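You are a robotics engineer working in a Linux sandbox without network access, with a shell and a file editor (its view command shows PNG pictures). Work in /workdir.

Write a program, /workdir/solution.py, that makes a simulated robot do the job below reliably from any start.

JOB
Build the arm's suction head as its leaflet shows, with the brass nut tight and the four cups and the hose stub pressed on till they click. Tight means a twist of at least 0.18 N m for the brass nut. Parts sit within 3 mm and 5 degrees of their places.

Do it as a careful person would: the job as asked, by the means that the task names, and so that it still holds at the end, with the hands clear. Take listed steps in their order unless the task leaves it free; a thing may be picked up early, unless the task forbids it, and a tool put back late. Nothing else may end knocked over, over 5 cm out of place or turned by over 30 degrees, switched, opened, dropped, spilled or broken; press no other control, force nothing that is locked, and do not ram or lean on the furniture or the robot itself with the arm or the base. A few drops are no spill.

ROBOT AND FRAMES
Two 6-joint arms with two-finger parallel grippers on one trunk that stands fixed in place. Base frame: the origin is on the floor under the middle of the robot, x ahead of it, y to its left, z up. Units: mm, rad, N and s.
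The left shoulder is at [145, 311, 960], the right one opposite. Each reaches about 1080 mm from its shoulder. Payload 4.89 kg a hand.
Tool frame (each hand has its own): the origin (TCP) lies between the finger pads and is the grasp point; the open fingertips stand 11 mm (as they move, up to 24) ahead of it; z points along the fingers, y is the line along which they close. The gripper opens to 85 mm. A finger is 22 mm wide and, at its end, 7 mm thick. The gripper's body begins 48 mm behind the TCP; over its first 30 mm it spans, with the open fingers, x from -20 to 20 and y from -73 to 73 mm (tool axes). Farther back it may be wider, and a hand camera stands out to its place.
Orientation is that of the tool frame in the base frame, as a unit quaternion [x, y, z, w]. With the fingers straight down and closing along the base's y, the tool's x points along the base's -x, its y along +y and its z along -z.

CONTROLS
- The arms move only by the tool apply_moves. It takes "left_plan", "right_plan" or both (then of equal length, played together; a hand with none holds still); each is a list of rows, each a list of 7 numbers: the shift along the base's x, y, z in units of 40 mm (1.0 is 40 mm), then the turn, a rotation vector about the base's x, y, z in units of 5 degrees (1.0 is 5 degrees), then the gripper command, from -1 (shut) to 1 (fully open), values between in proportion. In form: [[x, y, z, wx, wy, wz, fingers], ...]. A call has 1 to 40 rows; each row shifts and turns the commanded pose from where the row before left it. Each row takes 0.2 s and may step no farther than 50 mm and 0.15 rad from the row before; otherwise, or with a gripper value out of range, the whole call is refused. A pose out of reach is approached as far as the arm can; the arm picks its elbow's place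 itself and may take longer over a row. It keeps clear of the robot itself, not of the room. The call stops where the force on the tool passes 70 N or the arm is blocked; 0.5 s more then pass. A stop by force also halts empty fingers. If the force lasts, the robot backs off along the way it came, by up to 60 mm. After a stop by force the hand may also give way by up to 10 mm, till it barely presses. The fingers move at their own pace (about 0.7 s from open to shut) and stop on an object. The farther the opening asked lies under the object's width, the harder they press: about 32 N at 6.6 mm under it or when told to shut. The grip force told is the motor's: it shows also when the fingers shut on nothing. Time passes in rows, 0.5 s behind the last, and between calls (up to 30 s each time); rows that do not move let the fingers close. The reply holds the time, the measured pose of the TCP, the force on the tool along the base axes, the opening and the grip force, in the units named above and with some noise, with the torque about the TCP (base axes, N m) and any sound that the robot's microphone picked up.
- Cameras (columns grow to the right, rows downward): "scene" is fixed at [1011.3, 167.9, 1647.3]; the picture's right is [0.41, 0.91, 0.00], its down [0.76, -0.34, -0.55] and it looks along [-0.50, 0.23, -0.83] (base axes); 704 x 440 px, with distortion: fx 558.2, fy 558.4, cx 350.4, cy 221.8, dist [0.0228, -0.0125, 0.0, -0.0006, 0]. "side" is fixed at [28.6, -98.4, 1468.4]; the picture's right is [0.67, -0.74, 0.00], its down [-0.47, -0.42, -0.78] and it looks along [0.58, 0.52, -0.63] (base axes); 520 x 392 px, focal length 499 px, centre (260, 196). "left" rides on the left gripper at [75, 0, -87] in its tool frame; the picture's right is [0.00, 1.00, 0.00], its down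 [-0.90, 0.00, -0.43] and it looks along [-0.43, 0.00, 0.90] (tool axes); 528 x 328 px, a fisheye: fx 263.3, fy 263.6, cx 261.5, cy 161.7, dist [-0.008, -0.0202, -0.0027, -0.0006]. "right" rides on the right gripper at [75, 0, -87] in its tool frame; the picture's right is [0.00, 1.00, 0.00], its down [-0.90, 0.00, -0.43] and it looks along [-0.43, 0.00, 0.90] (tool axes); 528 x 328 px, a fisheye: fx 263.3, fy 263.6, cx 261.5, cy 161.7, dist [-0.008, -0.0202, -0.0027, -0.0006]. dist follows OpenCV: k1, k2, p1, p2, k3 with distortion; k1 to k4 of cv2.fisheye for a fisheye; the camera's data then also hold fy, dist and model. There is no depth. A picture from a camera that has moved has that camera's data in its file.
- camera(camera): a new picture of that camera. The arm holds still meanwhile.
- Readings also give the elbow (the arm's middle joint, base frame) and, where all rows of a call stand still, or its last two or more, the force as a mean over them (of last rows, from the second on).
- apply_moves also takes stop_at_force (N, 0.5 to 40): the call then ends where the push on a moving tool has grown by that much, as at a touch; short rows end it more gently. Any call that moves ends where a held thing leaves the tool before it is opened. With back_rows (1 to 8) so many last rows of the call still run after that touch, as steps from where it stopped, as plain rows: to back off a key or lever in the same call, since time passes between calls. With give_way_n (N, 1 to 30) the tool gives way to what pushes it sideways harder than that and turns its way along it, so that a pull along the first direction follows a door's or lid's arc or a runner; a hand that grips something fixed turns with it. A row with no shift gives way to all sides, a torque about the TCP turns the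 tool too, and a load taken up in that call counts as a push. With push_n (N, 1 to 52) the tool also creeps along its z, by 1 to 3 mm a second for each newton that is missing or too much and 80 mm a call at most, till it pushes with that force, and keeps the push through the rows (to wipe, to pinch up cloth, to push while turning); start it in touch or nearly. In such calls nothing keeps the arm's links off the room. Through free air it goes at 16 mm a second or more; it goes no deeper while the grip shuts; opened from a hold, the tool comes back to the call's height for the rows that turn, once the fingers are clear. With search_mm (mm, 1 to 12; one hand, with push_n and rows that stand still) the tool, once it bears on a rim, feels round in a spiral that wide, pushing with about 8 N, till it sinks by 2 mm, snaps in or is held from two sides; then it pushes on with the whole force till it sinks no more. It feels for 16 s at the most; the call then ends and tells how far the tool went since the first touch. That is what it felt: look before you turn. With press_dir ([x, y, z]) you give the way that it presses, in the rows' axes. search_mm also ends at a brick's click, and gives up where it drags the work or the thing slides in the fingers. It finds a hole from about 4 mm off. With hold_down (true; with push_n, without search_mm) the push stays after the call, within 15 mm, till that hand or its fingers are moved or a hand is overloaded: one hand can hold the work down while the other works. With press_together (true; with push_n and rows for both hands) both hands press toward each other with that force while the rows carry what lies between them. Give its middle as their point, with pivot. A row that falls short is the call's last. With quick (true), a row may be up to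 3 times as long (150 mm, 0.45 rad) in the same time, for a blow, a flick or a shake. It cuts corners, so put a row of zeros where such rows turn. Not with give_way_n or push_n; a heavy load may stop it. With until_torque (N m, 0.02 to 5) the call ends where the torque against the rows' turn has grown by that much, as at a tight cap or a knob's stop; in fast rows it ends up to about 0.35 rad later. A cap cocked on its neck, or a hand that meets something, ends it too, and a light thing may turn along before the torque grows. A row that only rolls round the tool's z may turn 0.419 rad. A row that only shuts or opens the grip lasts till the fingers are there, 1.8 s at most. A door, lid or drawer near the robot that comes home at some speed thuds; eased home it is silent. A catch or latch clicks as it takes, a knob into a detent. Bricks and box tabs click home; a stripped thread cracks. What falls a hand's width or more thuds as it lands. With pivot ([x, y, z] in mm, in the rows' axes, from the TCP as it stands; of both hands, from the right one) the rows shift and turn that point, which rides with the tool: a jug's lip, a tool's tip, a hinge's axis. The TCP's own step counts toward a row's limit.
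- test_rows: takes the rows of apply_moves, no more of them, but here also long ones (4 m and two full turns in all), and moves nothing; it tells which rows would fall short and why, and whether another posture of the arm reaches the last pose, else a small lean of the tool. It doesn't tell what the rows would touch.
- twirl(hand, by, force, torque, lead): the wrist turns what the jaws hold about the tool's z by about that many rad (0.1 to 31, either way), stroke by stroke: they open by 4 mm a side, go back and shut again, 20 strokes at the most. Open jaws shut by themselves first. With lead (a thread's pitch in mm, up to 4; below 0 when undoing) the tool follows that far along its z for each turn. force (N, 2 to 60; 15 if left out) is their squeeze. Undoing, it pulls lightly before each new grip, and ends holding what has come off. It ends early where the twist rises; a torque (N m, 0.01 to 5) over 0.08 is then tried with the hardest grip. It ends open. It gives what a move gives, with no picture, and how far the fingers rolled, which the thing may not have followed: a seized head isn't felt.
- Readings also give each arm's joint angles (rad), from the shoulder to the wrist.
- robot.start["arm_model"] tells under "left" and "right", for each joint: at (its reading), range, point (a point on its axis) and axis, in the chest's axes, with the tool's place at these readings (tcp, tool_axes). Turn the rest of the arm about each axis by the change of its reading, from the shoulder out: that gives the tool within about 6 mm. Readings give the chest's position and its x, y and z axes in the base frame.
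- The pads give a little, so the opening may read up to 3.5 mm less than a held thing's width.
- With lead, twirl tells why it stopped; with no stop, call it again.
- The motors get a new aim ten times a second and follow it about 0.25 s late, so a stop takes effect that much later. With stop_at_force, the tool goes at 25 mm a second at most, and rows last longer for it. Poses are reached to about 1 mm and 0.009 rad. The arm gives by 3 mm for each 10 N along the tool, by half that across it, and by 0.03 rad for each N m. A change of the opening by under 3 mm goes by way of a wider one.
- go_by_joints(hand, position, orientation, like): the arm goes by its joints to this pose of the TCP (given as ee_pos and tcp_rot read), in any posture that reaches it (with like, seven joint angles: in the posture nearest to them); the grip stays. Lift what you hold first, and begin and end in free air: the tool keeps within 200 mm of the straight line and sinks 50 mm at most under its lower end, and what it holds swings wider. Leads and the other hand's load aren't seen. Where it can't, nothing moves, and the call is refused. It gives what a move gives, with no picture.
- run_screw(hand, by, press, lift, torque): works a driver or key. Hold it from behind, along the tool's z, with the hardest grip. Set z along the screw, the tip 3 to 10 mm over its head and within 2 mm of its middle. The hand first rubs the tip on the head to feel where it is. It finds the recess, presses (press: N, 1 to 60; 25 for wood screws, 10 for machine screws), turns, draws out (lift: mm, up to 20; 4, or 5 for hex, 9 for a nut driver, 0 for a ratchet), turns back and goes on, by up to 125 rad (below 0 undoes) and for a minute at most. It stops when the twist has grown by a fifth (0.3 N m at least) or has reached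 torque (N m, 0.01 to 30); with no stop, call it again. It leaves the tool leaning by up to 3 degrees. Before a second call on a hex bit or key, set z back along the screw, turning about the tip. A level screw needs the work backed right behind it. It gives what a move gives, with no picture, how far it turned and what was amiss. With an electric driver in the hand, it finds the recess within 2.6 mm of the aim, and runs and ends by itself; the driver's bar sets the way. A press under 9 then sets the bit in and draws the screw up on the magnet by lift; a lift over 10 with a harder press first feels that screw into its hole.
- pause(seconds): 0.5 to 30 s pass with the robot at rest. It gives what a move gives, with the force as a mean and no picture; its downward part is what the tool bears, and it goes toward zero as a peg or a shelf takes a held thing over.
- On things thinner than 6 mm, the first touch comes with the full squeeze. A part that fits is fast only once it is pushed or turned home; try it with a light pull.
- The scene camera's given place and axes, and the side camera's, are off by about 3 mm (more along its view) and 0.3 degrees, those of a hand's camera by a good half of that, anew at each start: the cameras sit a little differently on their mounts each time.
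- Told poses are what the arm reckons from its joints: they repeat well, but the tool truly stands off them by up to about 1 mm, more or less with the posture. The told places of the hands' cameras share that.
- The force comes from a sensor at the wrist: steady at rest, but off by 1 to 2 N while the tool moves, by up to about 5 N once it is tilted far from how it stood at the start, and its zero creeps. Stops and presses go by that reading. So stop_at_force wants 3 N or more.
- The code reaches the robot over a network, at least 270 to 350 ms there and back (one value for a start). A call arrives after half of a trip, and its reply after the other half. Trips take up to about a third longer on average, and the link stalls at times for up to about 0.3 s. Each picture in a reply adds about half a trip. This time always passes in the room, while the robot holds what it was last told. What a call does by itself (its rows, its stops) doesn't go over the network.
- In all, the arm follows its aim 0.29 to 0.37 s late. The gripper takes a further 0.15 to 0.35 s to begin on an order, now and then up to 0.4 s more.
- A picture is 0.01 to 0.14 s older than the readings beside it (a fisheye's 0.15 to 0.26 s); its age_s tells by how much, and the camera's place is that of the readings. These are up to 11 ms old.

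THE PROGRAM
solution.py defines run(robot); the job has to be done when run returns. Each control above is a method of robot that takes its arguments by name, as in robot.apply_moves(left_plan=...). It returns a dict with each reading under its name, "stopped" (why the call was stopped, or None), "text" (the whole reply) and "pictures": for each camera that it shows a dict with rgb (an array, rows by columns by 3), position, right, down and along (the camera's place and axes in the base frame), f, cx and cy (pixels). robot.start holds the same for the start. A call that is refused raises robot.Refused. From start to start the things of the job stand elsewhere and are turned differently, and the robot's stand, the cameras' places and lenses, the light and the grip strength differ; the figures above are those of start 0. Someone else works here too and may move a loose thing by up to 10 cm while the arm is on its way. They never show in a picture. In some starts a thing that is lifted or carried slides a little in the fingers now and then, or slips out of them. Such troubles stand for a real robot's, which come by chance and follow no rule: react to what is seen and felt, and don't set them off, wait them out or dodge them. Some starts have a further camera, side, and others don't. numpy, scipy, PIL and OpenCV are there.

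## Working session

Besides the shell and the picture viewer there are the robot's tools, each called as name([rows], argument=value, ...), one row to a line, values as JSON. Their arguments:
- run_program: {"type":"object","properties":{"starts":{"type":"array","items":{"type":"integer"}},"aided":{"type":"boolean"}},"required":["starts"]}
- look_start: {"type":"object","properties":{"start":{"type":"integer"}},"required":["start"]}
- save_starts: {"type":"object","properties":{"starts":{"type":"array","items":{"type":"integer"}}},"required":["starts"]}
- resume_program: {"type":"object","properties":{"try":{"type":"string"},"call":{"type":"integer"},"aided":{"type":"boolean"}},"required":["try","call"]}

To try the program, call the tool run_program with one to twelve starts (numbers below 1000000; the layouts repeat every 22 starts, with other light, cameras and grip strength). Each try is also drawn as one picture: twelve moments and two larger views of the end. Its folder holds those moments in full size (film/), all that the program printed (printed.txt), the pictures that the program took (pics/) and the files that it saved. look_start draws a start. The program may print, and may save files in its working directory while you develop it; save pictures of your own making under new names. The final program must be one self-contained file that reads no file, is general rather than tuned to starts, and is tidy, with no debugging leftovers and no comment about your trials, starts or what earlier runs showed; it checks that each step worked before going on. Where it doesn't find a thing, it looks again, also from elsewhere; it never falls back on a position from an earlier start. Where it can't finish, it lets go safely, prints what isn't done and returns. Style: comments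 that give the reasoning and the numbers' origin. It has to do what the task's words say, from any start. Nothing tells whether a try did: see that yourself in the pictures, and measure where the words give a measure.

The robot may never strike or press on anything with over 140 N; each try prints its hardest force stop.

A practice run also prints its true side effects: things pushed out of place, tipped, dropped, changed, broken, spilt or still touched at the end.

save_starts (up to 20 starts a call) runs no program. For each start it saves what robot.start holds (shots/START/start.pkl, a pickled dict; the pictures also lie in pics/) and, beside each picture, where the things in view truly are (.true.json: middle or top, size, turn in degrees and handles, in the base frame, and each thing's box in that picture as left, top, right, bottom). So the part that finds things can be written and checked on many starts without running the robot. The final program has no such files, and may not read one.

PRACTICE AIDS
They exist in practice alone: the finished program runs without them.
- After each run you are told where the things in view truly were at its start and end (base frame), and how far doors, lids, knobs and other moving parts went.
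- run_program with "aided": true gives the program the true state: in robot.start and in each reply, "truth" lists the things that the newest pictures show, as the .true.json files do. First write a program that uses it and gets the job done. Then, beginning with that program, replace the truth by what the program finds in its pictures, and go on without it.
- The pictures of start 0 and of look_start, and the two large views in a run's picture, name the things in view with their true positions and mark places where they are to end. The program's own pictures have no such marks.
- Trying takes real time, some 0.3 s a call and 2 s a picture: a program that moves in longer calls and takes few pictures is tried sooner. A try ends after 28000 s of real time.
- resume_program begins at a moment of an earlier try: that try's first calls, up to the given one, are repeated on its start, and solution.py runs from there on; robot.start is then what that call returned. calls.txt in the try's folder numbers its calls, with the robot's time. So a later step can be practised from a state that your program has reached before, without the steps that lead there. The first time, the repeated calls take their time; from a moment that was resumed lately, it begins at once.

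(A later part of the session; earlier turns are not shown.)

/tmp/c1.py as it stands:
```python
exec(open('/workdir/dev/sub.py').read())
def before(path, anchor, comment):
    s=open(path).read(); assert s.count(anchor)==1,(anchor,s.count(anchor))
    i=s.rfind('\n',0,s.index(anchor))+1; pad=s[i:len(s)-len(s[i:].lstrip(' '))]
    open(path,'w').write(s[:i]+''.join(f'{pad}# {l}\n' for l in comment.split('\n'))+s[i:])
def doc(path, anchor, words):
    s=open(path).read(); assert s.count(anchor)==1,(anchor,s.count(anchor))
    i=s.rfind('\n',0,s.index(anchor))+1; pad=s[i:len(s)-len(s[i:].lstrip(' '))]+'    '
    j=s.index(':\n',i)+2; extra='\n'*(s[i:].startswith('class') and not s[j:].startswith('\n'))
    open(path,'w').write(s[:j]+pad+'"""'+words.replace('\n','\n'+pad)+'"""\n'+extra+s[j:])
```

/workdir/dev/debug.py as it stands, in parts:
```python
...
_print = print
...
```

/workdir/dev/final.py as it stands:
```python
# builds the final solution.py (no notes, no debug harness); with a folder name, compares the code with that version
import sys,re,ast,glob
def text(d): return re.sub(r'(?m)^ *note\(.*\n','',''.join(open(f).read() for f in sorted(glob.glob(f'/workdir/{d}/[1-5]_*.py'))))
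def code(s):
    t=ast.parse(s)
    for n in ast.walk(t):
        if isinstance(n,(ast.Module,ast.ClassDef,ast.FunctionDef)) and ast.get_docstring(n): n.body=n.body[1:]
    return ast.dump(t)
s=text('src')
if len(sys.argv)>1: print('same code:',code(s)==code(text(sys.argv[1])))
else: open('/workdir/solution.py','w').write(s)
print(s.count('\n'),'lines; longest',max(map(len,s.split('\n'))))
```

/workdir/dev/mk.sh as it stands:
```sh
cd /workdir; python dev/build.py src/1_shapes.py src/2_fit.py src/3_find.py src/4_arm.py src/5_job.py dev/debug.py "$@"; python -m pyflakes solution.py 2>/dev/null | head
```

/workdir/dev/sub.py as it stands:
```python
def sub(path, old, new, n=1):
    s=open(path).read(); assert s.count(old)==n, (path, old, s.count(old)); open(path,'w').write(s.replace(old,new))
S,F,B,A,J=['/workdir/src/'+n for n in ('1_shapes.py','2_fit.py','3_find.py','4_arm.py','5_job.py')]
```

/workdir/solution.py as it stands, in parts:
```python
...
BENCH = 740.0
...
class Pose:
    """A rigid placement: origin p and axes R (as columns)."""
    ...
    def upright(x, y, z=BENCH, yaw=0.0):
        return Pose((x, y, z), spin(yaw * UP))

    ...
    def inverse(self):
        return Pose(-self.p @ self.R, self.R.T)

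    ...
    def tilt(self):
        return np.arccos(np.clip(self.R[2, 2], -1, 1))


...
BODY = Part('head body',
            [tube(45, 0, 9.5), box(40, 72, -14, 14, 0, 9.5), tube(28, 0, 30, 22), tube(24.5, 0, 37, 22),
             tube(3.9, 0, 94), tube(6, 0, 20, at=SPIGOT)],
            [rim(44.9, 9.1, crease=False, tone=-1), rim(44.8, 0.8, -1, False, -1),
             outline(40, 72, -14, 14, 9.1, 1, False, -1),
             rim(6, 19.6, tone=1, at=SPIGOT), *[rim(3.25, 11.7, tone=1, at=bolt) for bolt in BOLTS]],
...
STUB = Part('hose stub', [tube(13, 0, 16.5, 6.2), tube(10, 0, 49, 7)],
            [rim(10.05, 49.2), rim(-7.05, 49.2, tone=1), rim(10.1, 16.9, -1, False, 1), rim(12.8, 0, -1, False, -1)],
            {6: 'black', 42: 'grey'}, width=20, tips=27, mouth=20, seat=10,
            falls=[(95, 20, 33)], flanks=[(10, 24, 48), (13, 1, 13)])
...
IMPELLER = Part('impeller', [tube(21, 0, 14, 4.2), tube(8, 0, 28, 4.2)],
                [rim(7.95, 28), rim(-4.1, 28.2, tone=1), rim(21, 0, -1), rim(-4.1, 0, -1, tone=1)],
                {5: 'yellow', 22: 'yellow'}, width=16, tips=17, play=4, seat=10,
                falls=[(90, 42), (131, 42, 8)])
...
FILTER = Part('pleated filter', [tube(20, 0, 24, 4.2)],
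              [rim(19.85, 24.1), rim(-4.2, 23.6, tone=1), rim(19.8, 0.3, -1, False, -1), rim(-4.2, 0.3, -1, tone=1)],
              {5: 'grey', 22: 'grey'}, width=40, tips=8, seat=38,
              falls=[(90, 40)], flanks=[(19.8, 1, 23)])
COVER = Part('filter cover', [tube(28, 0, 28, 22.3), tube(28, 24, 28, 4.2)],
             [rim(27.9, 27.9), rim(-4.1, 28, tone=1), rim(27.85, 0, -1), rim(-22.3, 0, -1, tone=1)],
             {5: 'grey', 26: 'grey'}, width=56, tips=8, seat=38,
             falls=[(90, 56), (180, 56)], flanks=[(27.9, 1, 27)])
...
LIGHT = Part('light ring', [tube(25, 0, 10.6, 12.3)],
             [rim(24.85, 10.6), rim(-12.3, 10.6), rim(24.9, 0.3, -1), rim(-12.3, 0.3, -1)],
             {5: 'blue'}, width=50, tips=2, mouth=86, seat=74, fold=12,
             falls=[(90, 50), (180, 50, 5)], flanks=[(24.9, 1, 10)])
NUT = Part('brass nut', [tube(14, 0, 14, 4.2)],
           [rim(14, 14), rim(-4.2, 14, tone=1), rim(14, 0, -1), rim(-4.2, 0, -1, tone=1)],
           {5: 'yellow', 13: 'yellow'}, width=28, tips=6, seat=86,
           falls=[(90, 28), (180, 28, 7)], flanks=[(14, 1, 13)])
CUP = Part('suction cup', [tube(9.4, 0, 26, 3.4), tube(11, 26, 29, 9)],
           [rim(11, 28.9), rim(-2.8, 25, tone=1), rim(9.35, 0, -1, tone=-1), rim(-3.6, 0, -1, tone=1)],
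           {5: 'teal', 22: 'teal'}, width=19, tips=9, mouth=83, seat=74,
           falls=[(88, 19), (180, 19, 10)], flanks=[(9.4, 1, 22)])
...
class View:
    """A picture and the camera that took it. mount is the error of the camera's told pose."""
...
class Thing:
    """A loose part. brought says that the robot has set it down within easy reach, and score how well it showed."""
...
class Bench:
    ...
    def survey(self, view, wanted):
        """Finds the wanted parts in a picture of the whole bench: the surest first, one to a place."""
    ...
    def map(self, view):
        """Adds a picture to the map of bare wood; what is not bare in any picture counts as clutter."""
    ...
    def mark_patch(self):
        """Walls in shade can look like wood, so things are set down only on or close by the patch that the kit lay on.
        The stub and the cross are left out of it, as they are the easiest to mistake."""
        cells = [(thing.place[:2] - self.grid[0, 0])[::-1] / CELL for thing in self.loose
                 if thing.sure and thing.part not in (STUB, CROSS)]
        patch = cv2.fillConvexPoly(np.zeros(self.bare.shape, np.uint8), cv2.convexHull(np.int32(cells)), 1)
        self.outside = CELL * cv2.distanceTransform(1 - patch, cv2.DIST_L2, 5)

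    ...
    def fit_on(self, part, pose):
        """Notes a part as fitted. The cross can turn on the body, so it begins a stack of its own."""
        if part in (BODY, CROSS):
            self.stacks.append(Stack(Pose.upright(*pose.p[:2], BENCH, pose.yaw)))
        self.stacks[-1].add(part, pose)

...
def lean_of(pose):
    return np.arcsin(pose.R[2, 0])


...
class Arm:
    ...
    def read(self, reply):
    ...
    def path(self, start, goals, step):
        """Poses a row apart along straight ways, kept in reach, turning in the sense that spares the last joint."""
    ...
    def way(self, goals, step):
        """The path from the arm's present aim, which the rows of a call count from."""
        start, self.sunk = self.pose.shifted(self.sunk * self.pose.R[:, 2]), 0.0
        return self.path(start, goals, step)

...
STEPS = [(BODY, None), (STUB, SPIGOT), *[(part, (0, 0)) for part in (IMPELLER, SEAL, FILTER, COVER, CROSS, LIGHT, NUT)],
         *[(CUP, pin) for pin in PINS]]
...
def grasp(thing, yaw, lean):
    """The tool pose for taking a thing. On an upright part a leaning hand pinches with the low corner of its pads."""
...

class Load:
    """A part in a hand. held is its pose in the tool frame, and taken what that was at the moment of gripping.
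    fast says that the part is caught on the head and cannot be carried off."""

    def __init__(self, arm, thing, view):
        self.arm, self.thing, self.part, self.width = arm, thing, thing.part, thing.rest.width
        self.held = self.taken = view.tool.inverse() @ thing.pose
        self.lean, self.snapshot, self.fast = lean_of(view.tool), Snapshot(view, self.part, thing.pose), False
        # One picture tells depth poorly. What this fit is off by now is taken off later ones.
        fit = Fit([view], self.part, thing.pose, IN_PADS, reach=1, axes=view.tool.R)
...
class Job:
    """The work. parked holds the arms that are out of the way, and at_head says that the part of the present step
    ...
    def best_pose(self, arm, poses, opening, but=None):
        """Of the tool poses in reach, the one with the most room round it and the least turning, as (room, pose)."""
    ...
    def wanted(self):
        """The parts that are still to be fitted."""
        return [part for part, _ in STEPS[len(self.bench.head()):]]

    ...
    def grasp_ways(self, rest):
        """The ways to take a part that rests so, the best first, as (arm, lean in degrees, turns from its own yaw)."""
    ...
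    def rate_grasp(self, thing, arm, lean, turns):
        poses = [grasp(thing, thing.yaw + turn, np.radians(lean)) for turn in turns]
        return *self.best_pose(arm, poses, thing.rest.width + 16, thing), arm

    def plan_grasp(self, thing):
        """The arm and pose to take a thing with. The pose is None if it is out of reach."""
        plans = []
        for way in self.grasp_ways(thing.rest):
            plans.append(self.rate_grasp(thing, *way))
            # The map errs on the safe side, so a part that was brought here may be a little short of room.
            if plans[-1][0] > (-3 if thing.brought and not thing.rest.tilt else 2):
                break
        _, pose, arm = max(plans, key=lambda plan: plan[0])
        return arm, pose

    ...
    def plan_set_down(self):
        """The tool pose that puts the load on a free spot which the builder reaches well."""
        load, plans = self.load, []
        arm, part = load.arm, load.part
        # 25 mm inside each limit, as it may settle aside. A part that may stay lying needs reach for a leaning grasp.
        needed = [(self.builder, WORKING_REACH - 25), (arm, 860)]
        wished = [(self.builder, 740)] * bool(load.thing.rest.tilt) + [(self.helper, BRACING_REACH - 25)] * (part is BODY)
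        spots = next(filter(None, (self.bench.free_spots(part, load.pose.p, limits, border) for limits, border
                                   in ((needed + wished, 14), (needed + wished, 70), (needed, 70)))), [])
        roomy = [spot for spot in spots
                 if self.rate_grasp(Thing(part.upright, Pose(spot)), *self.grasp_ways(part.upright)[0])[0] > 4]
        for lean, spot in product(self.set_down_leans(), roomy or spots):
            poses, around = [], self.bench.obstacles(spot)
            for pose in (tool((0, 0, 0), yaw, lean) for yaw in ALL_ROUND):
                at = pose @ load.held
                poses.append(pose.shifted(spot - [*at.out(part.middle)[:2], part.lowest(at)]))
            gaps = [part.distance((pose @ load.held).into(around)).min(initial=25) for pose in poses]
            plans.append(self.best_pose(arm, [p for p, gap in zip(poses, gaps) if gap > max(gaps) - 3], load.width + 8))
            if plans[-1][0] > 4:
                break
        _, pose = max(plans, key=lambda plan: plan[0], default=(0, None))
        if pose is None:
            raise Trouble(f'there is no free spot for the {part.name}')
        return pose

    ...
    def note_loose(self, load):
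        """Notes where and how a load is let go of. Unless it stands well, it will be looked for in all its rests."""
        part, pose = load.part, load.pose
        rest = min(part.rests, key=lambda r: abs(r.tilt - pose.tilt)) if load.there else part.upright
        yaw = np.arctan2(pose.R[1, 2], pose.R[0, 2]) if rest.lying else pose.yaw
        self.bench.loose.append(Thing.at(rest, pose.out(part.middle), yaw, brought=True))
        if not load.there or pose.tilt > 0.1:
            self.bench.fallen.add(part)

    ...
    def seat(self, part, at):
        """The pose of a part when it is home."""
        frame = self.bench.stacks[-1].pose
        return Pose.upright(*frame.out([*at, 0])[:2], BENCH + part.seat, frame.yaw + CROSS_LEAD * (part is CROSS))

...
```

View /workdir/dev/a.png

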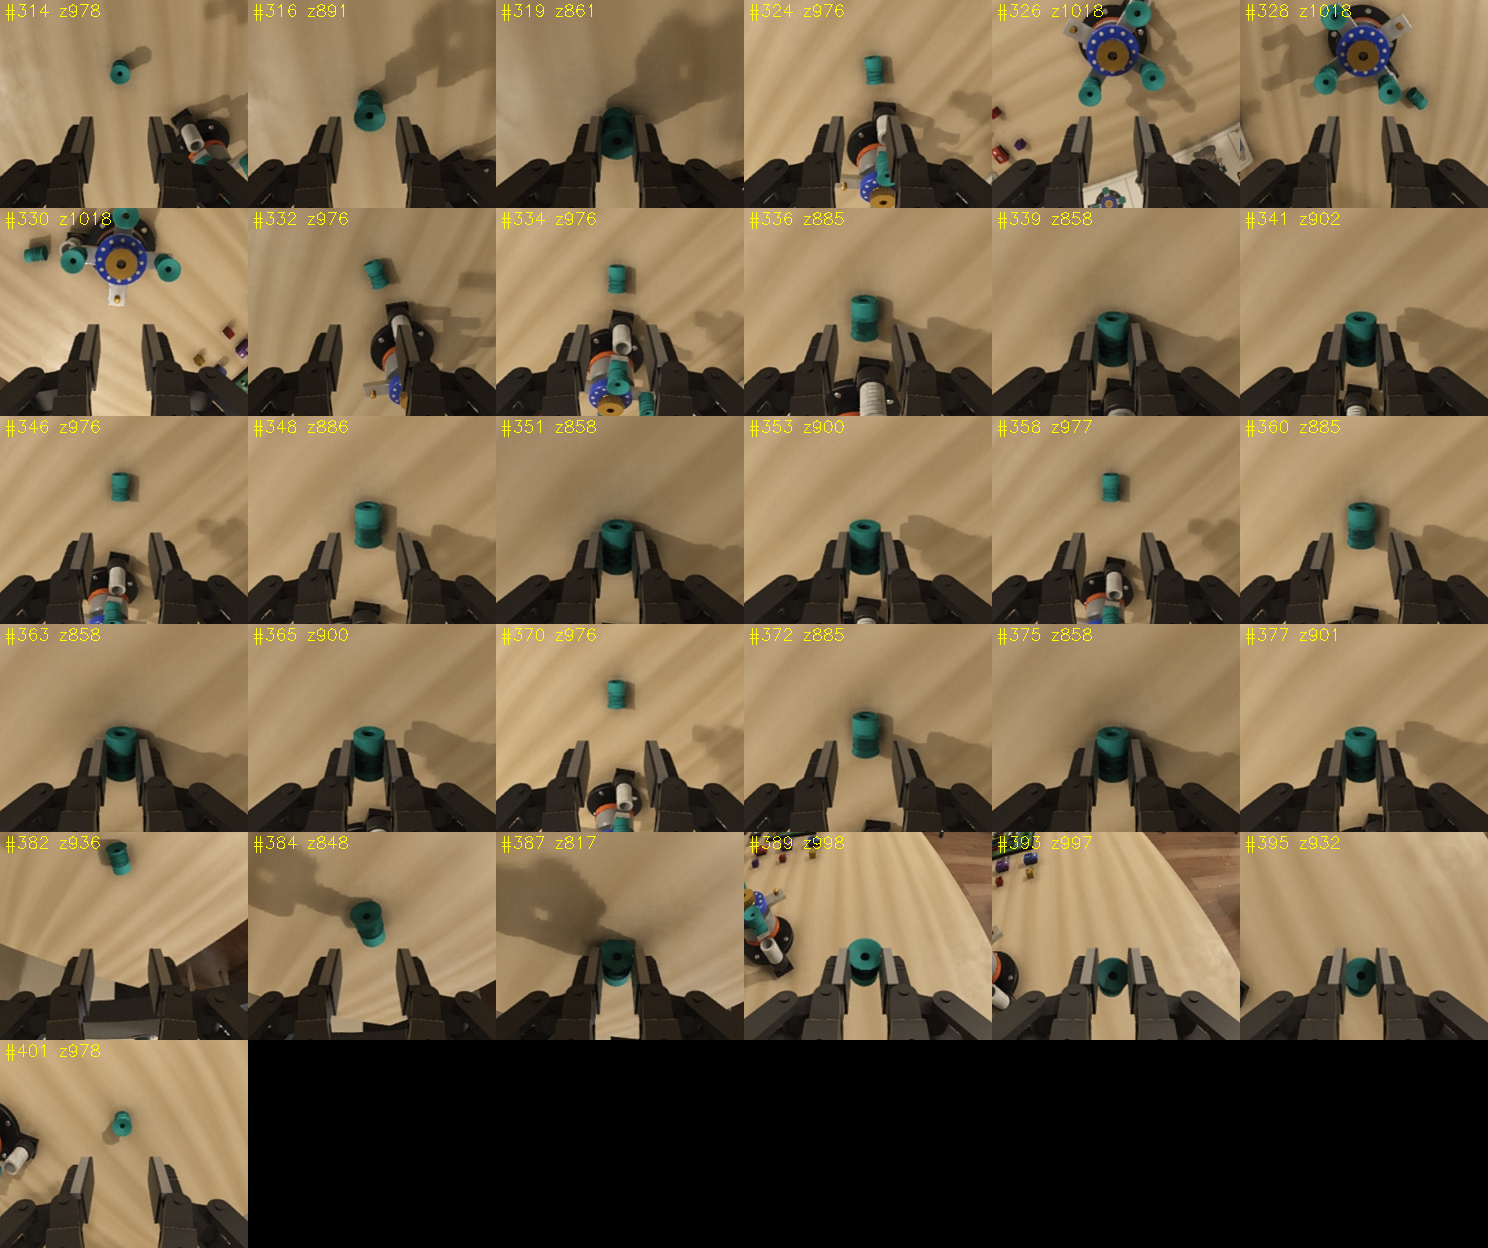

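```bash
cd /workdir; cat dev/mock.py | head -70; cat dev/chaos2.py; sed -n 150,307p src/1_shapes.py
```

```text
import sys,pickle,json,time,numpy as np,cv2
sys.path.insert(0,'/workdir/dev')
from truth import truth
exec(open('/workdir/solution.py').read())
PART=dict(body=BODY,imp=IMPELLER,fil=FILTER,seal=SEAL,cover=COVER,cross=CROSS,light=LIGHT,nut=NUT,cup=CUP,stub=STUB)
class FakeFit:
    def __init__(s,views,shape,guess,*a,**k): s.pose=guess; s.mount=np.zeros(6); s.share=1; s.count=100; s.good=True; s.weight=1
    def __repr__(s): return ''
Fit=FakeFit
Snapshot.matches=lambda s,v:True
class Robot:
    class Refused(Exception): pass
    def __init__(s,n):
        s.start=pickle.load(open(f'/workdir/shots/{n}/start.pkl','rb')); s.t=0
        s.pose={a:Pose(s.start[a+'_ee_pos'],Rotation.from_quat(s.start[a+'_tcp_rot']).as_matrix()) for a in('left','right')}
        s.w={'left':85,'right':85}; T=truth(n)
        s.things=[Thing(PART[k].upright,Pose.upright(*p,yaw=np.radians(y))) for k,p,y in T if k!='leaf']
        L=[t for t in T if t[0]=='leaf']; s.leaf=None; s.minroom=(999,); s.slack=999; s.roll=0; s.turned=0; s.target=None
        if L:
            P=Pose.upright(*L[0][1],yaw=np.radians(L[0][2])); g=np.mgrid[-210:211:10,0:298:10].reshape(2,-1).T
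            s.leaf=P.out(np.c_[g[:,0],-96.5+g[:,1]*np.cos(1.1),g[:,1]*np.sin(1.1)])
    def apply_moves(s,**k):
        a='left' if 'left_plan' in k else 'right'; job=JOB[0]; arm=job.builder if job.builder.name==a else job.helper; stopped=None;text=''
        assert 1<=len(k[a+'_plan'])<=40
        for r in k[a+'_plan']:
            r=np.array(r); assert np.linalg.norm(r[:3])*40<=50 and abs(r[6])<=1
            assert np.linalg.norm(r[3:6])*np.radians(5)<=(0.419 if not r[:3].any() else 0.15)
            s.pose[a]=s.pose[a].nudged(np.r_[r[:3]*40,r[3:6]*np.radians(5)]); s.t+=0.2
            h,roll,slack,wr=arm.posture(s.pose[a]); s.slack=min(s.slack,slack); s.roll=max(s.roll,abs(roll))
            if s.leaf is not None:
                d=min(hand_shape(s.w[a],CAMERA_CASE).distance(s.pose[a].into(s.leaf)).min(),np.linalg.norm(s.leaf[:,None]-wr,axis=2).min()-62)
                s.minroom=min(s.minroom,(round(d),CALLS[0]+1))
            if 'until_torque' in k:
                s.turned+=abs(r[5])*np.radians(5)
                if s.turned>38: stopped='torque'; break
        s.w[a]=(r[6]+1)*42.5
        if s.w[a]==0: s.w[a]=s.target.part.width
        if k.get('stop_at_force',8)!=8 and job.load:
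            gap=job.load.pose.p[2]+s.pose[a].p[2]-arm.pose.p[2]-BENCH
            rest=0 if gap<0 else job.load.part.seat+6.5*(job.load.part is NUT)
            s.pose[a]=s.pose[a].shifted((rest-gap)*UP); stopped='force'; text='snap'
            if rest==0: s.target.pose=Pose.upright(*job.load.pose.p[:2],yaw=job.load.pose.yaw); s.moved.append((s.target.part,s.target.pose))
        s.t+=0.9
        return {'t':s.t,'stopped':stopped,'text':text,a+'_ee_pos':s.pose[a].p.round(1).tolist(),a+'_tcp_rot':Rotation.from_matrix(s.pose[a].R).as_quat(),a+'_width':s.w[a],a+'_contact_force':[0,0,0],a+'_ft_torque':[0,0,0],a+'_finger_force':30,a+'_joint angles':[roll*arm.side]}
    def camera(s,camera):
        s.t+=0.4
        if camera=='scene': return {'pictures':{'scene':s.start['pictures']['scene']}}
        c=s.pose[camera]@CAMERA
        return {'pictures':{camera:dict(s.start['pictures'][camera],position=c.p,right=c.R[:,0],down=c.R[:,1],along=c.R[:,2])}}
def recognise(self,view,thing):
    t=min((t for t in R.things if t.part is thing.part),key=lambda t:np.linalg.norm(t.pose.p-thing.pose.p))
    if np.linalg.norm(t.pose.p-thing.pose.p)>100: note('NOT THERE'); return False
    thing.pose=t.pose; R.target=t; return True
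Bench.recognise=recognise
ims=[]
for n in eval(sys.argv[1]):
    R=Robot(n); R.moved=[]; JOB.clear(); LOG.clear(); CALLS[0]=0; t0=time.time()
    try: _run(Spy(R))
    except Exception: traceback.print_exc()
    open(f'/tmp/mock{n}.txt','w').write('\n'.join(LOG))
    plans=[l.split() for l in LOG if l.startswith('    plan')]
    odd=[' '.join(p[1:]).replace('distance','d') for p in plans if p[-6]!=JOB[0].builder.name or (float(p[-5])>0 and p[1]!='seal') or float(p[-3])<4]
    _print(n,JOB[0].builder.name,f't={R.t:.0f} cpu={time.time()-t0:.0f} leaf',R.minroom,'slack',round(R.slack),'roll',round(R.roll,2),'relays',len(R.moved),'NOT',sum('NOT THERE' in l for l in LOG),[l for l in LOG if l.startswith('    room') and float(l.split()[1])<0 or 'set down' in l and float(l.split()[-1])<4])
    if '-v' in sys.argv: _print('     ',*odd,sep=' | ')
    b=JOB[0].bench; im=np.zeros((700,700,3),np.uint8); im[b.margin>0]=(150,190,220)
    for p in b.clutter: cv2.circle(im,tuple(int(x) for x in ((p[:2]-b.grid[0,0])/2)[::-1]),2,(0,0,int(min(255,p[2]-BENCH))),-1)
    X=lambda p:tuple(int(x) for x in ((p[:2]-b.grid[0,0])/2)[::-1])
    if R.leaf is not None:
        for p in R.leaf[R.leaf[:,2]<745]: cv2.circle(im,X(p),2,(255,255,0),-1)
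    for k,p,y in truth(n):

# practice only: lets parts fall by the head, to exercise the recovery
RNG = np.random.default_rng(0); DROPPED = {}
def _truth(job, part):
    job.robot.camera(camera='scene'); T = SHOTS[-1]['truth']
    return [(o['centre'], o['tilt']) for o in T if o['name'] == part.name]
_fetch = Job.fetch
def fetch(self, part):
    _fetch(self, part)
    key = (part, len(self.bench.head()))
    if key in DROPPED or RNG.random() > CHANCE.get(part, 0.35):
        DROPPED[key] = 1
        return
    DROPPED[key] = 1
    arm, load = self.builder, self.load
    middle = self.bench.stacks[0].pose.p
    off = RNG.uniform(35, 70) * flat(RNG.uniform(0, 7))
    p = middle + off - (load.pose.p - arm.pose.p) * [1, 1, 0]
    self.at_head = True
    self.travel(arm, Pose(p + 60 * UP, arm.pose.R))
    arm.grip(load.width + 14); note('DROPPED', part.name, load.pose.p.round()); arm.grip(0)
    t = _truth(self, part); note('TRUTH', t)
    _print('  drop', part.name[-8:], round(np.linalg.norm(off)), [(round(np.linalg.norm((c - middle)[:2])), round(c[2]), tilt) for c, tilt in t if np.linalg.norm((c - middle)[:2]) < 300 and not (part is CUP and abs(c[2] - 828) < 2)][:4])
    load.check()
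Job.fetch = fetch
CHANCE = {CROSS: 0.15, SEAL: 0.2, CUP: 0.5, COVER: 0.2, LIGHT: 0.2}
_get_ready = Job.get_ready
def get_ready(self):
    global RNG
    RNG = np.random.default_rng(int(abs(sum(self.robot.start['left_ee_pos'])) * 10) + SEED); _get_ready(self)
Job.get_ready = get_ready
_shift = Job.shift_head
def shift_head(self):
    a = self.bench.stacks[0].pose.p; _shift(self); _print('  shift', (self.bench.stacks[0].pose.p - a).round()[:2])
Job.shift_head = shift_head
SEED = 0
def print(*a):
    note('PRINT', *a)
    if 'not in the fingers' not in a[0]: _print(str(a[0]).replace('Trying again', '  again')[:110])
                across = np.maximum(radius - half[0], bore - radius) if bore else radius - half[0]
            nearest = np.minimum(nearest, np.maximum(across, d[..., 2] - half[2]))
        return nearest

    def lowest(self, pose):
        """The height of the shape's lowest point."""
        up = abs(pose.R[2])
        return min(pose.out(middle)[2] - (up @ half if bore is None else up[2] * half[2] + np.hypot(*up[:2]) * half[0])
                   for middle, half, bore in self.solids)


class Part(Shape):
    """A part of the kit.
    paint: its colour at some heights.
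    width, tips, aside: it is gripped across this width, the fingertips this high up it and this far off its axis.
    play: how much wider the fingers open to let go of it.
    mouth, seat: the height of its foot over the bench where it meets its shaft, spigot or pin, and when it is home.
    fold: in how many turned positions it looks and fits alike (0 if in all).
    falls: how it can lie when it has fallen over, as the arguments of Rest.
    flanks: its round walls, as (radius, from, to)."""

    def __init__(self, name, solids, edges, paint, width, tips, aside=0.0, play=8.0, mouth=94.0, seat=0.0, fold=0,
                 falls=(), flanks=()):
        super().__init__(solids, edges)
        self.name, self.paint, self.width, self.tips, self.aside = name, paint, width, tips, aside
        self.play, self.mouth, self.seat, self.fold, self.flanks = play, mouth, seat, fold, flanks
        self.middle = self.height / 2 * UP
        # The skin is a cloud of surface points, some 3 mm apart, for reckoning clearances and outlines.
        grid = np.mgrid[-75:76:3, -75:76:3, self.height:0:-4].reshape(3, -1).T
        self.skin = grid[abs(self.distance(grid) + 1) <= 2]
        self.radius = np.hypot(*self.skin[:, :2].T).max()
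        self.tipping = np.arctan2(solids[0][1][1], self.height / 2)
        self.rests = [Rest(self, 0, width), *[Rest(self, *fall) for fall in falls]]
        self.upright = self.rests[0]


class Rest:
    """A way for a part to lie on the bench: tipped about its y by so many degrees, its middle over the origin.
    A tipped part is gripped across this width, at this height up its axis."""

    def __init__(self, part, tilt, width, hold=15.0):
        self.part, self.tilt, self.width, self.hold = part, np.radians(tilt), width, hold
        self.lying = 0 < tilt < 180
        R = spin([0, self.tilt, 0])
        self.pose = Pose(-R @ part.middle, R)
        self.pose = self.pose.shifted(-part.lowest(self.pose) * UP)
        self.height = self.pose.out(part.skin)[:, 2].max()
        fold = 1 if self.lying else part.fold
        self.turns = TURNS[:len(TURNS) // fold] if fold in (1, 4) else [0.0]
        # For finding it: a band 4 to 8 mm round its footprint, and level slices through it with their colours.
        patch = np.stack(np.mgrid[-40:41, -40:41, 0:1], -1)[:, :, 0] * CELL
        outside = np.min([part.distance(self.pose.into(patch + z * UP)) for z in np.arange(2, self.height, 2)], axis=0)
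        self.around, self.slices = abs(outside - 6) < 2, []
        levels, names = np.array(list(part.paint)), np.array(list(part.paint.values()))
        for z in self.height * np.array([0.55, 0.85]) if self.lying else self.pose.out(np.outer(levels, UP))[:, 2]:
            points = self.pose.into(patch + z * UP)
            inside, colour = part.distance(points) < -0.5, names[abs(points[..., 2:] - levels).argmin(axis=2)]
            self.slices += [(z, name, inside & (colour == name)) for name in set(colour[inside])]


class Stack:
    """Parts that move as one. members are (part, pose in the stack's frame)."""
    flanks, bounds = (), (np.array([-75, -75, 0]), np.array([75, 75, 105]))

    def __init__(self, pose):
        self.pose, self.members, self.edges = pose, [], np.zeros((0, 9))

    def add(self, part, pose):
        pose = self.pose.inverse() @ pose
        self.members.append((part, pose))
        # The seal ring sits with play, and a dark edge needs the bright bench behind it.
        if part is not SEAL:
            rows = part.edges[(part.edges[:, 8] >= 0) | (part is BODY)]
            self.edges = np.vstack([self.edges, np.hstack([pose.out(rows[:, :3]), rows[:, 3:6] @ pose.R.T, rows[:, 6:]])])

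    def parts(self):
        return [(part, self.pose @ pose) for part, pose in self.members]

    def distance(self, points):
        return np.min([part.distance(pose.into(points)) for part, pose in self.members], axis=0)


# ---------------------------------------------------------------- the kit and the hand

# The kit's sizes are measured with the hand cameras and, across the grips, with the fingers. A seat is the sum of the
# heights under it. The fingertips go as low as the part's seat on the head leaves room for.
SPIGOT = (58.0, 0.0)
PINS = [43.0 * flat(k * np.pi / 2)[:2] for k in range(4)]
BOLTS = [37.0 * flat((k + 0.5) * np.pi / 2)[:2] for k in range(4)]

# Base plate, lug, collar, neck, shaft and spigot. It is carried by its shaft.
BODY = Part('head body',
            [tube(45, 0, 9.5), box(40, 72, -14, 14, 0, 9.5), tube(28, 0, 30, 22), tube(24.5, 0, 37, 22),
             tube(3.9, 0, 94), tube(6, 0, 20, at=SPIGOT)],
            [rim(44.9, 9.1, crease=False, tone=-1), rim(44.8, 0.8, -1, False, -1),
             outline(40, 72, -14, 14, 9.1, 1, False, -1),
             rim(6, 19.6, tone=1, at=SPIGOT), *[rim(3.25, 11.7, tone=1, at=bolt) for bolt in BOLTS]],
            {5: 'black', 25: 'black'}, width=8, tips=45, fold=1)
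STUB = Part('hose stub', [tube(13, 0, 16.5, 6.2), tube(10, 0, 49, 7)],
            [rim(10.05, 49.2), rim(-7.05, 49.2, tone=1), rim(10.1, 16.9, -1, False, 1), rim(12.8, 0, -1, False, -1)],
            {6: 'black', 42: 'grey'}, width=20, tips=27, mouth=20, seat=10,
            falls=[(95, 20, 33)], flanks=[(10, 24, 48), (13, 1, 13)])
# It is held by its hub, as the fingers have to follow it into the body's neck, 44 mm wide.
IMPELLER = Part('impeller', [tube(21, 0, 14, 4.2), tube(8, 0, 28, 4.2)],
                [rim(7.95, 28), rim(-4.1, 28.2, tone=1), rim(21, 0, -1), rim(-4.1, 0, -1, tone=1)],
                {5: 'yellow', 22: 'yellow'}, width=16, tips=17, play=4, seat=10,
                falls=[(90, 42), (131, 42, 8)])
# Rubber, so it is pinched by its wall to stay round.
SEAL = Part('seal ring', [tube(29.2, 0, 8, 25)],
            [rim(29.15, 7.7), rim(-25, 7.2), rim(29.2, 0, -1, False)],
            {4: 'orange'}, width=4.2, tips=2.5, aside=26.9, mouth=37, seat=30)
FILTER = Part('pleated filter', [tube(20, 0, 24, 4.2)],
              [rim(19.85, 24.1), rim(-4.2, 23.6, tone=1), rim(19.8, 0.3, -1, False, -1), rim(-4.2, 0.3, -1, tone=1)],
              {5: 'grey', 22: 'grey'}, width=40, tips=8, seat=38,
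              falls=[(90, 40)], flanks=[(19.8, 1, 23)])
COVER = Part('filter cover', [tube(28, 0, 28, 22.3), tube(28, 24, 28, 4.2)],
             [rim(27.9, 27.9), rim(-4.1, 28, tone=1), rim(27.85, 0, -1), rim(-22.3, 0, -1, tone=1)],
             {5: 'grey', 26: 'grey'}, width=56, tips=8, seat=38,
             falls=[(90, 56), (180, 56)], flanks=[(27.9, 1, 27)])
CROSS = Part('nozzle cross',
             [box(-53, 53, -9, 9, 0, 8), box(-9, 9, -53, 53, 0, 8), tube(17, 0, 8, 4.2), tube(12, 0, 19.6, 4.2),
              *[tube(3, 0, 17, at=pin) for pin in PINS]],
             [rim(11.9, 19.6), rim(-4.1, 19.6, tone=1), rim(17, 8),
              outline(-53, 53, -9, 9, 8), outline(-9, 9, -53, 53, 8)],
             {5: 'grey'}, width=24, tips=10, seat=66, fold=4)
LIGHT = Part('light ring', [tube(25, 0, 10.6, 12.3)],
             [rim(24.85, 10.6), rim(-12.3, 10.6), rim(24.9, 0.3, -1), rim(-12.3, 0.3, -1)],
             {5: 'blue'}, width=50, tips=2, mouth=86, seat=74, fold=12,
             falls=[(90, 50), (180, 50, 5)], flanks=[(24.9, 1, 10)])
NUT = Part('brass nut', [tube(14, 0, 14, 4.2)],
           [rim(14, 14), rim(-4.2, 14, tone=1), rim(14, 0, -1), rim(-4.2, 0, -1, tone=1)],
           {5: 'yellow', 13: 'yellow'}, width=28, tips=6, seat=86,
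           falls=[(90, 28), (180, 28, 7)], flanks=[(14, 1, 13)])
CUP = Part('suction cup', [tube(9.4, 0, 26, 3.4), tube(11, 26, 29, 9)],
           [rim(11, 28.9), rim(-2.8, 25, tone=1), rim(9.35, 0, -1, tone=-1), rim(-3.6, 0, -1, tone=1)],
           {5: 'teal', 22: 'teal'}, width=19, tips=9, mouth=83, seat=74,
           falls=[(88, 19), (180, 19, 10)], flanks=[(9.4, 1, 22)])

# The gripper's body as the robot's description gives it, and a case round the hand camera's given place.
PALM = [box(-20, 20, -73, 73, -78, -48), tube(42, -240, -78)]
CAMERA_CASE = box(40, 100, -26, 26, -130, -70)


def tip_reach(opening):
    """How far the fingertips stand ahead of the TCP: felt on the bench at these openings."""
    return np.interp(opening, [0, 20, 28, 40, 50, 59, 70, 85], [24.2, 24.3, 23.9, 22.8, 21.1, 19.3, 16.6, 11])


def hand_shape(opening, *more):
    """The gripper in the tool frame, with more solids if given."""
    y, tip = opening / 2, tip_reach(opening)
    solids = [*PALM, *more]
    # Each finger: the pad, the link behind it, and the knuckle that stands out to the side.
    for side in (-1, 1):
        solids += [box(-11, 11, side * y, side * (y + 7.5), tip - 22, tip),
                   box(-14, 14, side * y, side * (y + 16), tip - 40, tip - 22),
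                   box(-20, 20, side * y, side * min(y + 42, 73), -48, tip - 40)]
    return Shape(solids)
```

```bash
cd /workdir; cat > /tmp/e4.py <<'EOF'
exec(open('/tmp/c1.py').read())
sub(J,'''class Load:
''','''def resting(part, pose):
    """The thing that a part becomes when it is let go of in this pose: it settles in the rest that is nearest in tilt."""
    rest = min(part.rests, key=lambda r: abs(r.tilt - pose.tilt))
    yaw = np.arctan2(pose.R[1, 2], pose.R[0, 2]) if rest.lying else pose.yaw
    return Thing.at(rest, pose.out(part.middle), yaw, brought=True)


class Load:
''')
sub(J,'''        rest = min(part.rests, key=lambda r: abs(r.tilt - pose.tilt)) if load.there else part.upright
        yaw = np.arctan2(pose.R[1, 2], pose.R[0, 2]) if rest.lying else pose.yaw
        self.bench.loose.append(Thing.at(rest, pose.out(part.middle), yaw, brought=True))
''','''        self.bench.loose.append(resting(part, pose if load.there else Pose(pose.out(part.middle))))
''')
sub(J,'''    def plan_grasp(self, thing):
''','''    def handy(self, thing):
        """Whether there is room to spare for taking the thing in the best way."""
        return self.rate_grasp(thing, *self.grasp_ways(thing.rest)[0])[0] > 4

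    def plan_grasp(self, thing):
''')
sub(J,'''        roomy = [spot for spot in spots
                 if self.rate_grasp(Thing(part.upright, Pose(spot)), *self.grasp_ways(part.upright)[0])[0] > 4]
''','''        roomy = [spot for spot in spots if self.handy(Thing(part.upright, Pose(spot)))]
''')
sub(J,'''            plans.append(self.best_pose(arm, [p for p, gap in zip(poses, gaps) if gap > max(gaps) - 3], load.width + 8))
            if plans[-1][0] > 4:
''','''            poses = [pose for pose, gap in zip(poses, gaps) if gap > max(gaps) - 3]
            # A part that stays lying is turned so that it can be stood up next time.
            things = [resting(part, pose @ load.held) for pose in poses]
            good = [pose for pose, thing in zip(poses, things) if not thing.rest.lying or self.handy(thing)]
            room, pose = self.best_pose(arm, good or poses, load.width + 8)
            plans.append((room if good else min(room, 4), pose))
            if plans[-1][0] > 4:
''')
EOF
python /tmp/e4.py; sh dev/mk.sh; cat > dev/tlay.py <<'EOF'
import sys,pickle,time,json,numpy as np
from PIL import Image
sys.path.insert(0,'/workdir/dev')
exec(open('/workdir/solution.py').read())
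def pic(f):
    d=json.load(open(f[:-4]+'.json')); d['rgb']=np.array(Image.open(f).convert('RGB')); return d
class R: start=pickle.load(open('shots/14/start.pkl','rb'))
job=Job(R); b=job.bench; v=View(pic('runs/062_start58/pics/004_scene.png'))
b.loose=b.survey(v,job.wanted()); b.mark_patch(); b.map(v); b.loose=[]
job.builder,job.helper=job.helper,job.builder; arm=job.builder
P=Pose.upright(777,-52,BENCH,np.radians(167))
for part,at in STEPS[:-1]:
    b.fit_on(part,P if part is BODY else job.seat(part,at))
class L: pass
for part in (CUP,STUB,NUT,FILTER,COVER,LIGHT,IMPELLER):
    for rest in part.rests[1:]:
        t=Thing.at(rest,np.array([620,-60]),0.3)
        best=[max(job.rate_grasp(Thing.at(rest,t.place,y),*w)[0] for y in np.radians(range(0,360,30))) for w in job.grasp_ways(rest)[:6:2]]
        out=[]
        for lean,turn in ((0,180),(0,0),(25,0),(25,180),(-30,0)):
            pose=grasp(t,t.yaw+np.radians(turn),np.radians(lean)); arm.told=pose
            load=L(); load.arm,load.part,load.thing,load.width=arm,part,t,rest.width
            load.held=pose.inverse()@t.pose; load.pose=t.pose; load.lean=np.radians(lean); job.load=load
            t0=time.time(); p=job.plan_set_down(); th=resting(part,p@load.held)
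            out.append(f'{lean}/{turn}: lean {np.degrees(lean_of(p)):.0f} rest {np.degrees(th.rest.tilt):.0f} {"handy" if job.handy(th) else "NOT"} {time.time()-t0:.1f}s')
        _print(part.name,round(np.degrees(rest.tilt)),np.round(best,1),*out,sep=' | ')
EOF
python dev/tlay.py
```

```text
suction cup | 88 | [15. 15. 15.] | 0/180: lean 0 rest 88 handy 0.4s | 0/0: lean 68 rest 0 handy 0.4s | 25/0: lean 25 rest 88 handy 0.4s | 25/180: lean 25 rest 88 handy 0.4s | -30/0: lean 58 rest 0 handy 0.3s
suction cup | 180 | [15. 15. 15.] | 0/180: lean 0 rest 180 handy 0.3s | 0/0: lean 0 rest 180 handy 0.3s | 25/0: lean 25 rest 180 handy 0.3s | 25/180: lean 25 rest 180 handy 0.3s | -30/0: lean 68 rest 88 handy 1.4s
hose stub | 95 | [15. 15. 15.] | 0/180: lean 0 rest 95 handy 0.4s | 0/0: lean 0 rest 95 handy 0.4s | 25/0: lean 25 rest 95 handy 0.4s | 25/180: lean 25 rest 95 handy 0.4s | -30/0: lean 65 rest 0 handy 0.4s
brass nut | 90 | [15. 15. 15.] | 0/180: lean 0 rest 90 handy 0.4s | 0/0: lean 71 rest 0 handy 0.4s | 25/0: lean 25 rest 90 handy 0.8s | 25/180: lean -27 rest 0 handy 0.3s | -30/0: lean 60 rest 0 handy 0.3s
brass nut | 180 | [15. 15. 15.] | 0/180: lean 0 rest 180 handy 0.3s | 0/0: lean 0 rest 180 handy 0.3s | 25/0: lean 25 rest 180 handy 0.3s | 25/180: lean 25 rest 180 handy 0.3s | -30/0: lean 68 rest 90 handy 1.2s
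pleated filter | 90 | [15. 15. 15.] | 0/180: lean 0 rest 90 handy 0.4s | 0/0: lean 72 rest 0 handy 0.3s | 25/0: lean 25 rest 90 handy 0.4s | 25/180: lean -30 rest 0 handy 0.3s | -30/0: lean 60 rest 0 handy 0.3s
filter cover | 90 | [15. 15. 15.] | 0/180: lean 0 rest 90 handy 0.4s | 0/0: lean 71 rest 0 handy 0.4s | 25/0: lean 77 rest 0 handy 0.4s | 25/180: lean -27 rest 0 handy 0.3s | -30/0: lean 60 rest 0 handy 0.3s
filter cover | 180 | [15. 15. 15.] | 0/180: lean 0 rest 180 handy 0.3s | 0/0: lean 0 rest 180 handy 0.3s | 25/0: lean 25 rest 180 handy 0.3s | 25/180: lean 25 rest 180 handy 0.3s | -30/0: lean 76 rest 90 handy 0.4s
light ring | 90 | [15. 15. 15.] | 0/180: lean 0 rest 90 handy 0.3s | 0/0: lean 67 rest 0 handy 0.3s | 25/0: lean 68 rest 90 handy 0.3s | 25/180: lean -18 rest 90 handy 0.3s | -30/0: lean 60 rest 0 handy 0.3s
light ring | 180 | [15. 15. 15.] | 0/180: lean 0 rest 180 handy 0.3s | 0/0: lean 0 rest 180 handy 0.3s | 25/0: lean 25 rest 180 handy 0.3s | 25/180: lean 25 rest 180 handy 0.3s | -30/0: lean 68 rest 90 handy 1.0s
impeller | 90 | [15. 15. 15.] | 0/180: lean 0 rest 90 handy 0.4s | 0/0: lean 73 rest 0 handy 0.3s | 25/0: lean 25 rest 90 handy 0.4s | 25/180: lean -31 rest 0 handy 0.3s | -30/0: lean 60 rest 0 handy 0.3s
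impeller | 131 | [15. 15. 15.] | 0/180: lean 0 rest 131 handy 0.4s | 0/0: lean 57 rest 90 handy 0.4s | 25/0: lean 74 rest 90 handy 0.4s | 25/180: lean -24 rest 90 handy 0.4s | -30/0: lean 67 rest 0 handy 0.3s
```

```bash
cd /workdir; python dev/final.py; awk 'length>122' solution.py; rm -rf src_v9; cp -r src src_v9; python -c "
import ast;ast.parse(open('solution.py').read())"; grep -n "note(\|open(\|pickle" solution.py
```

```text
1865 lines; longest 122
```

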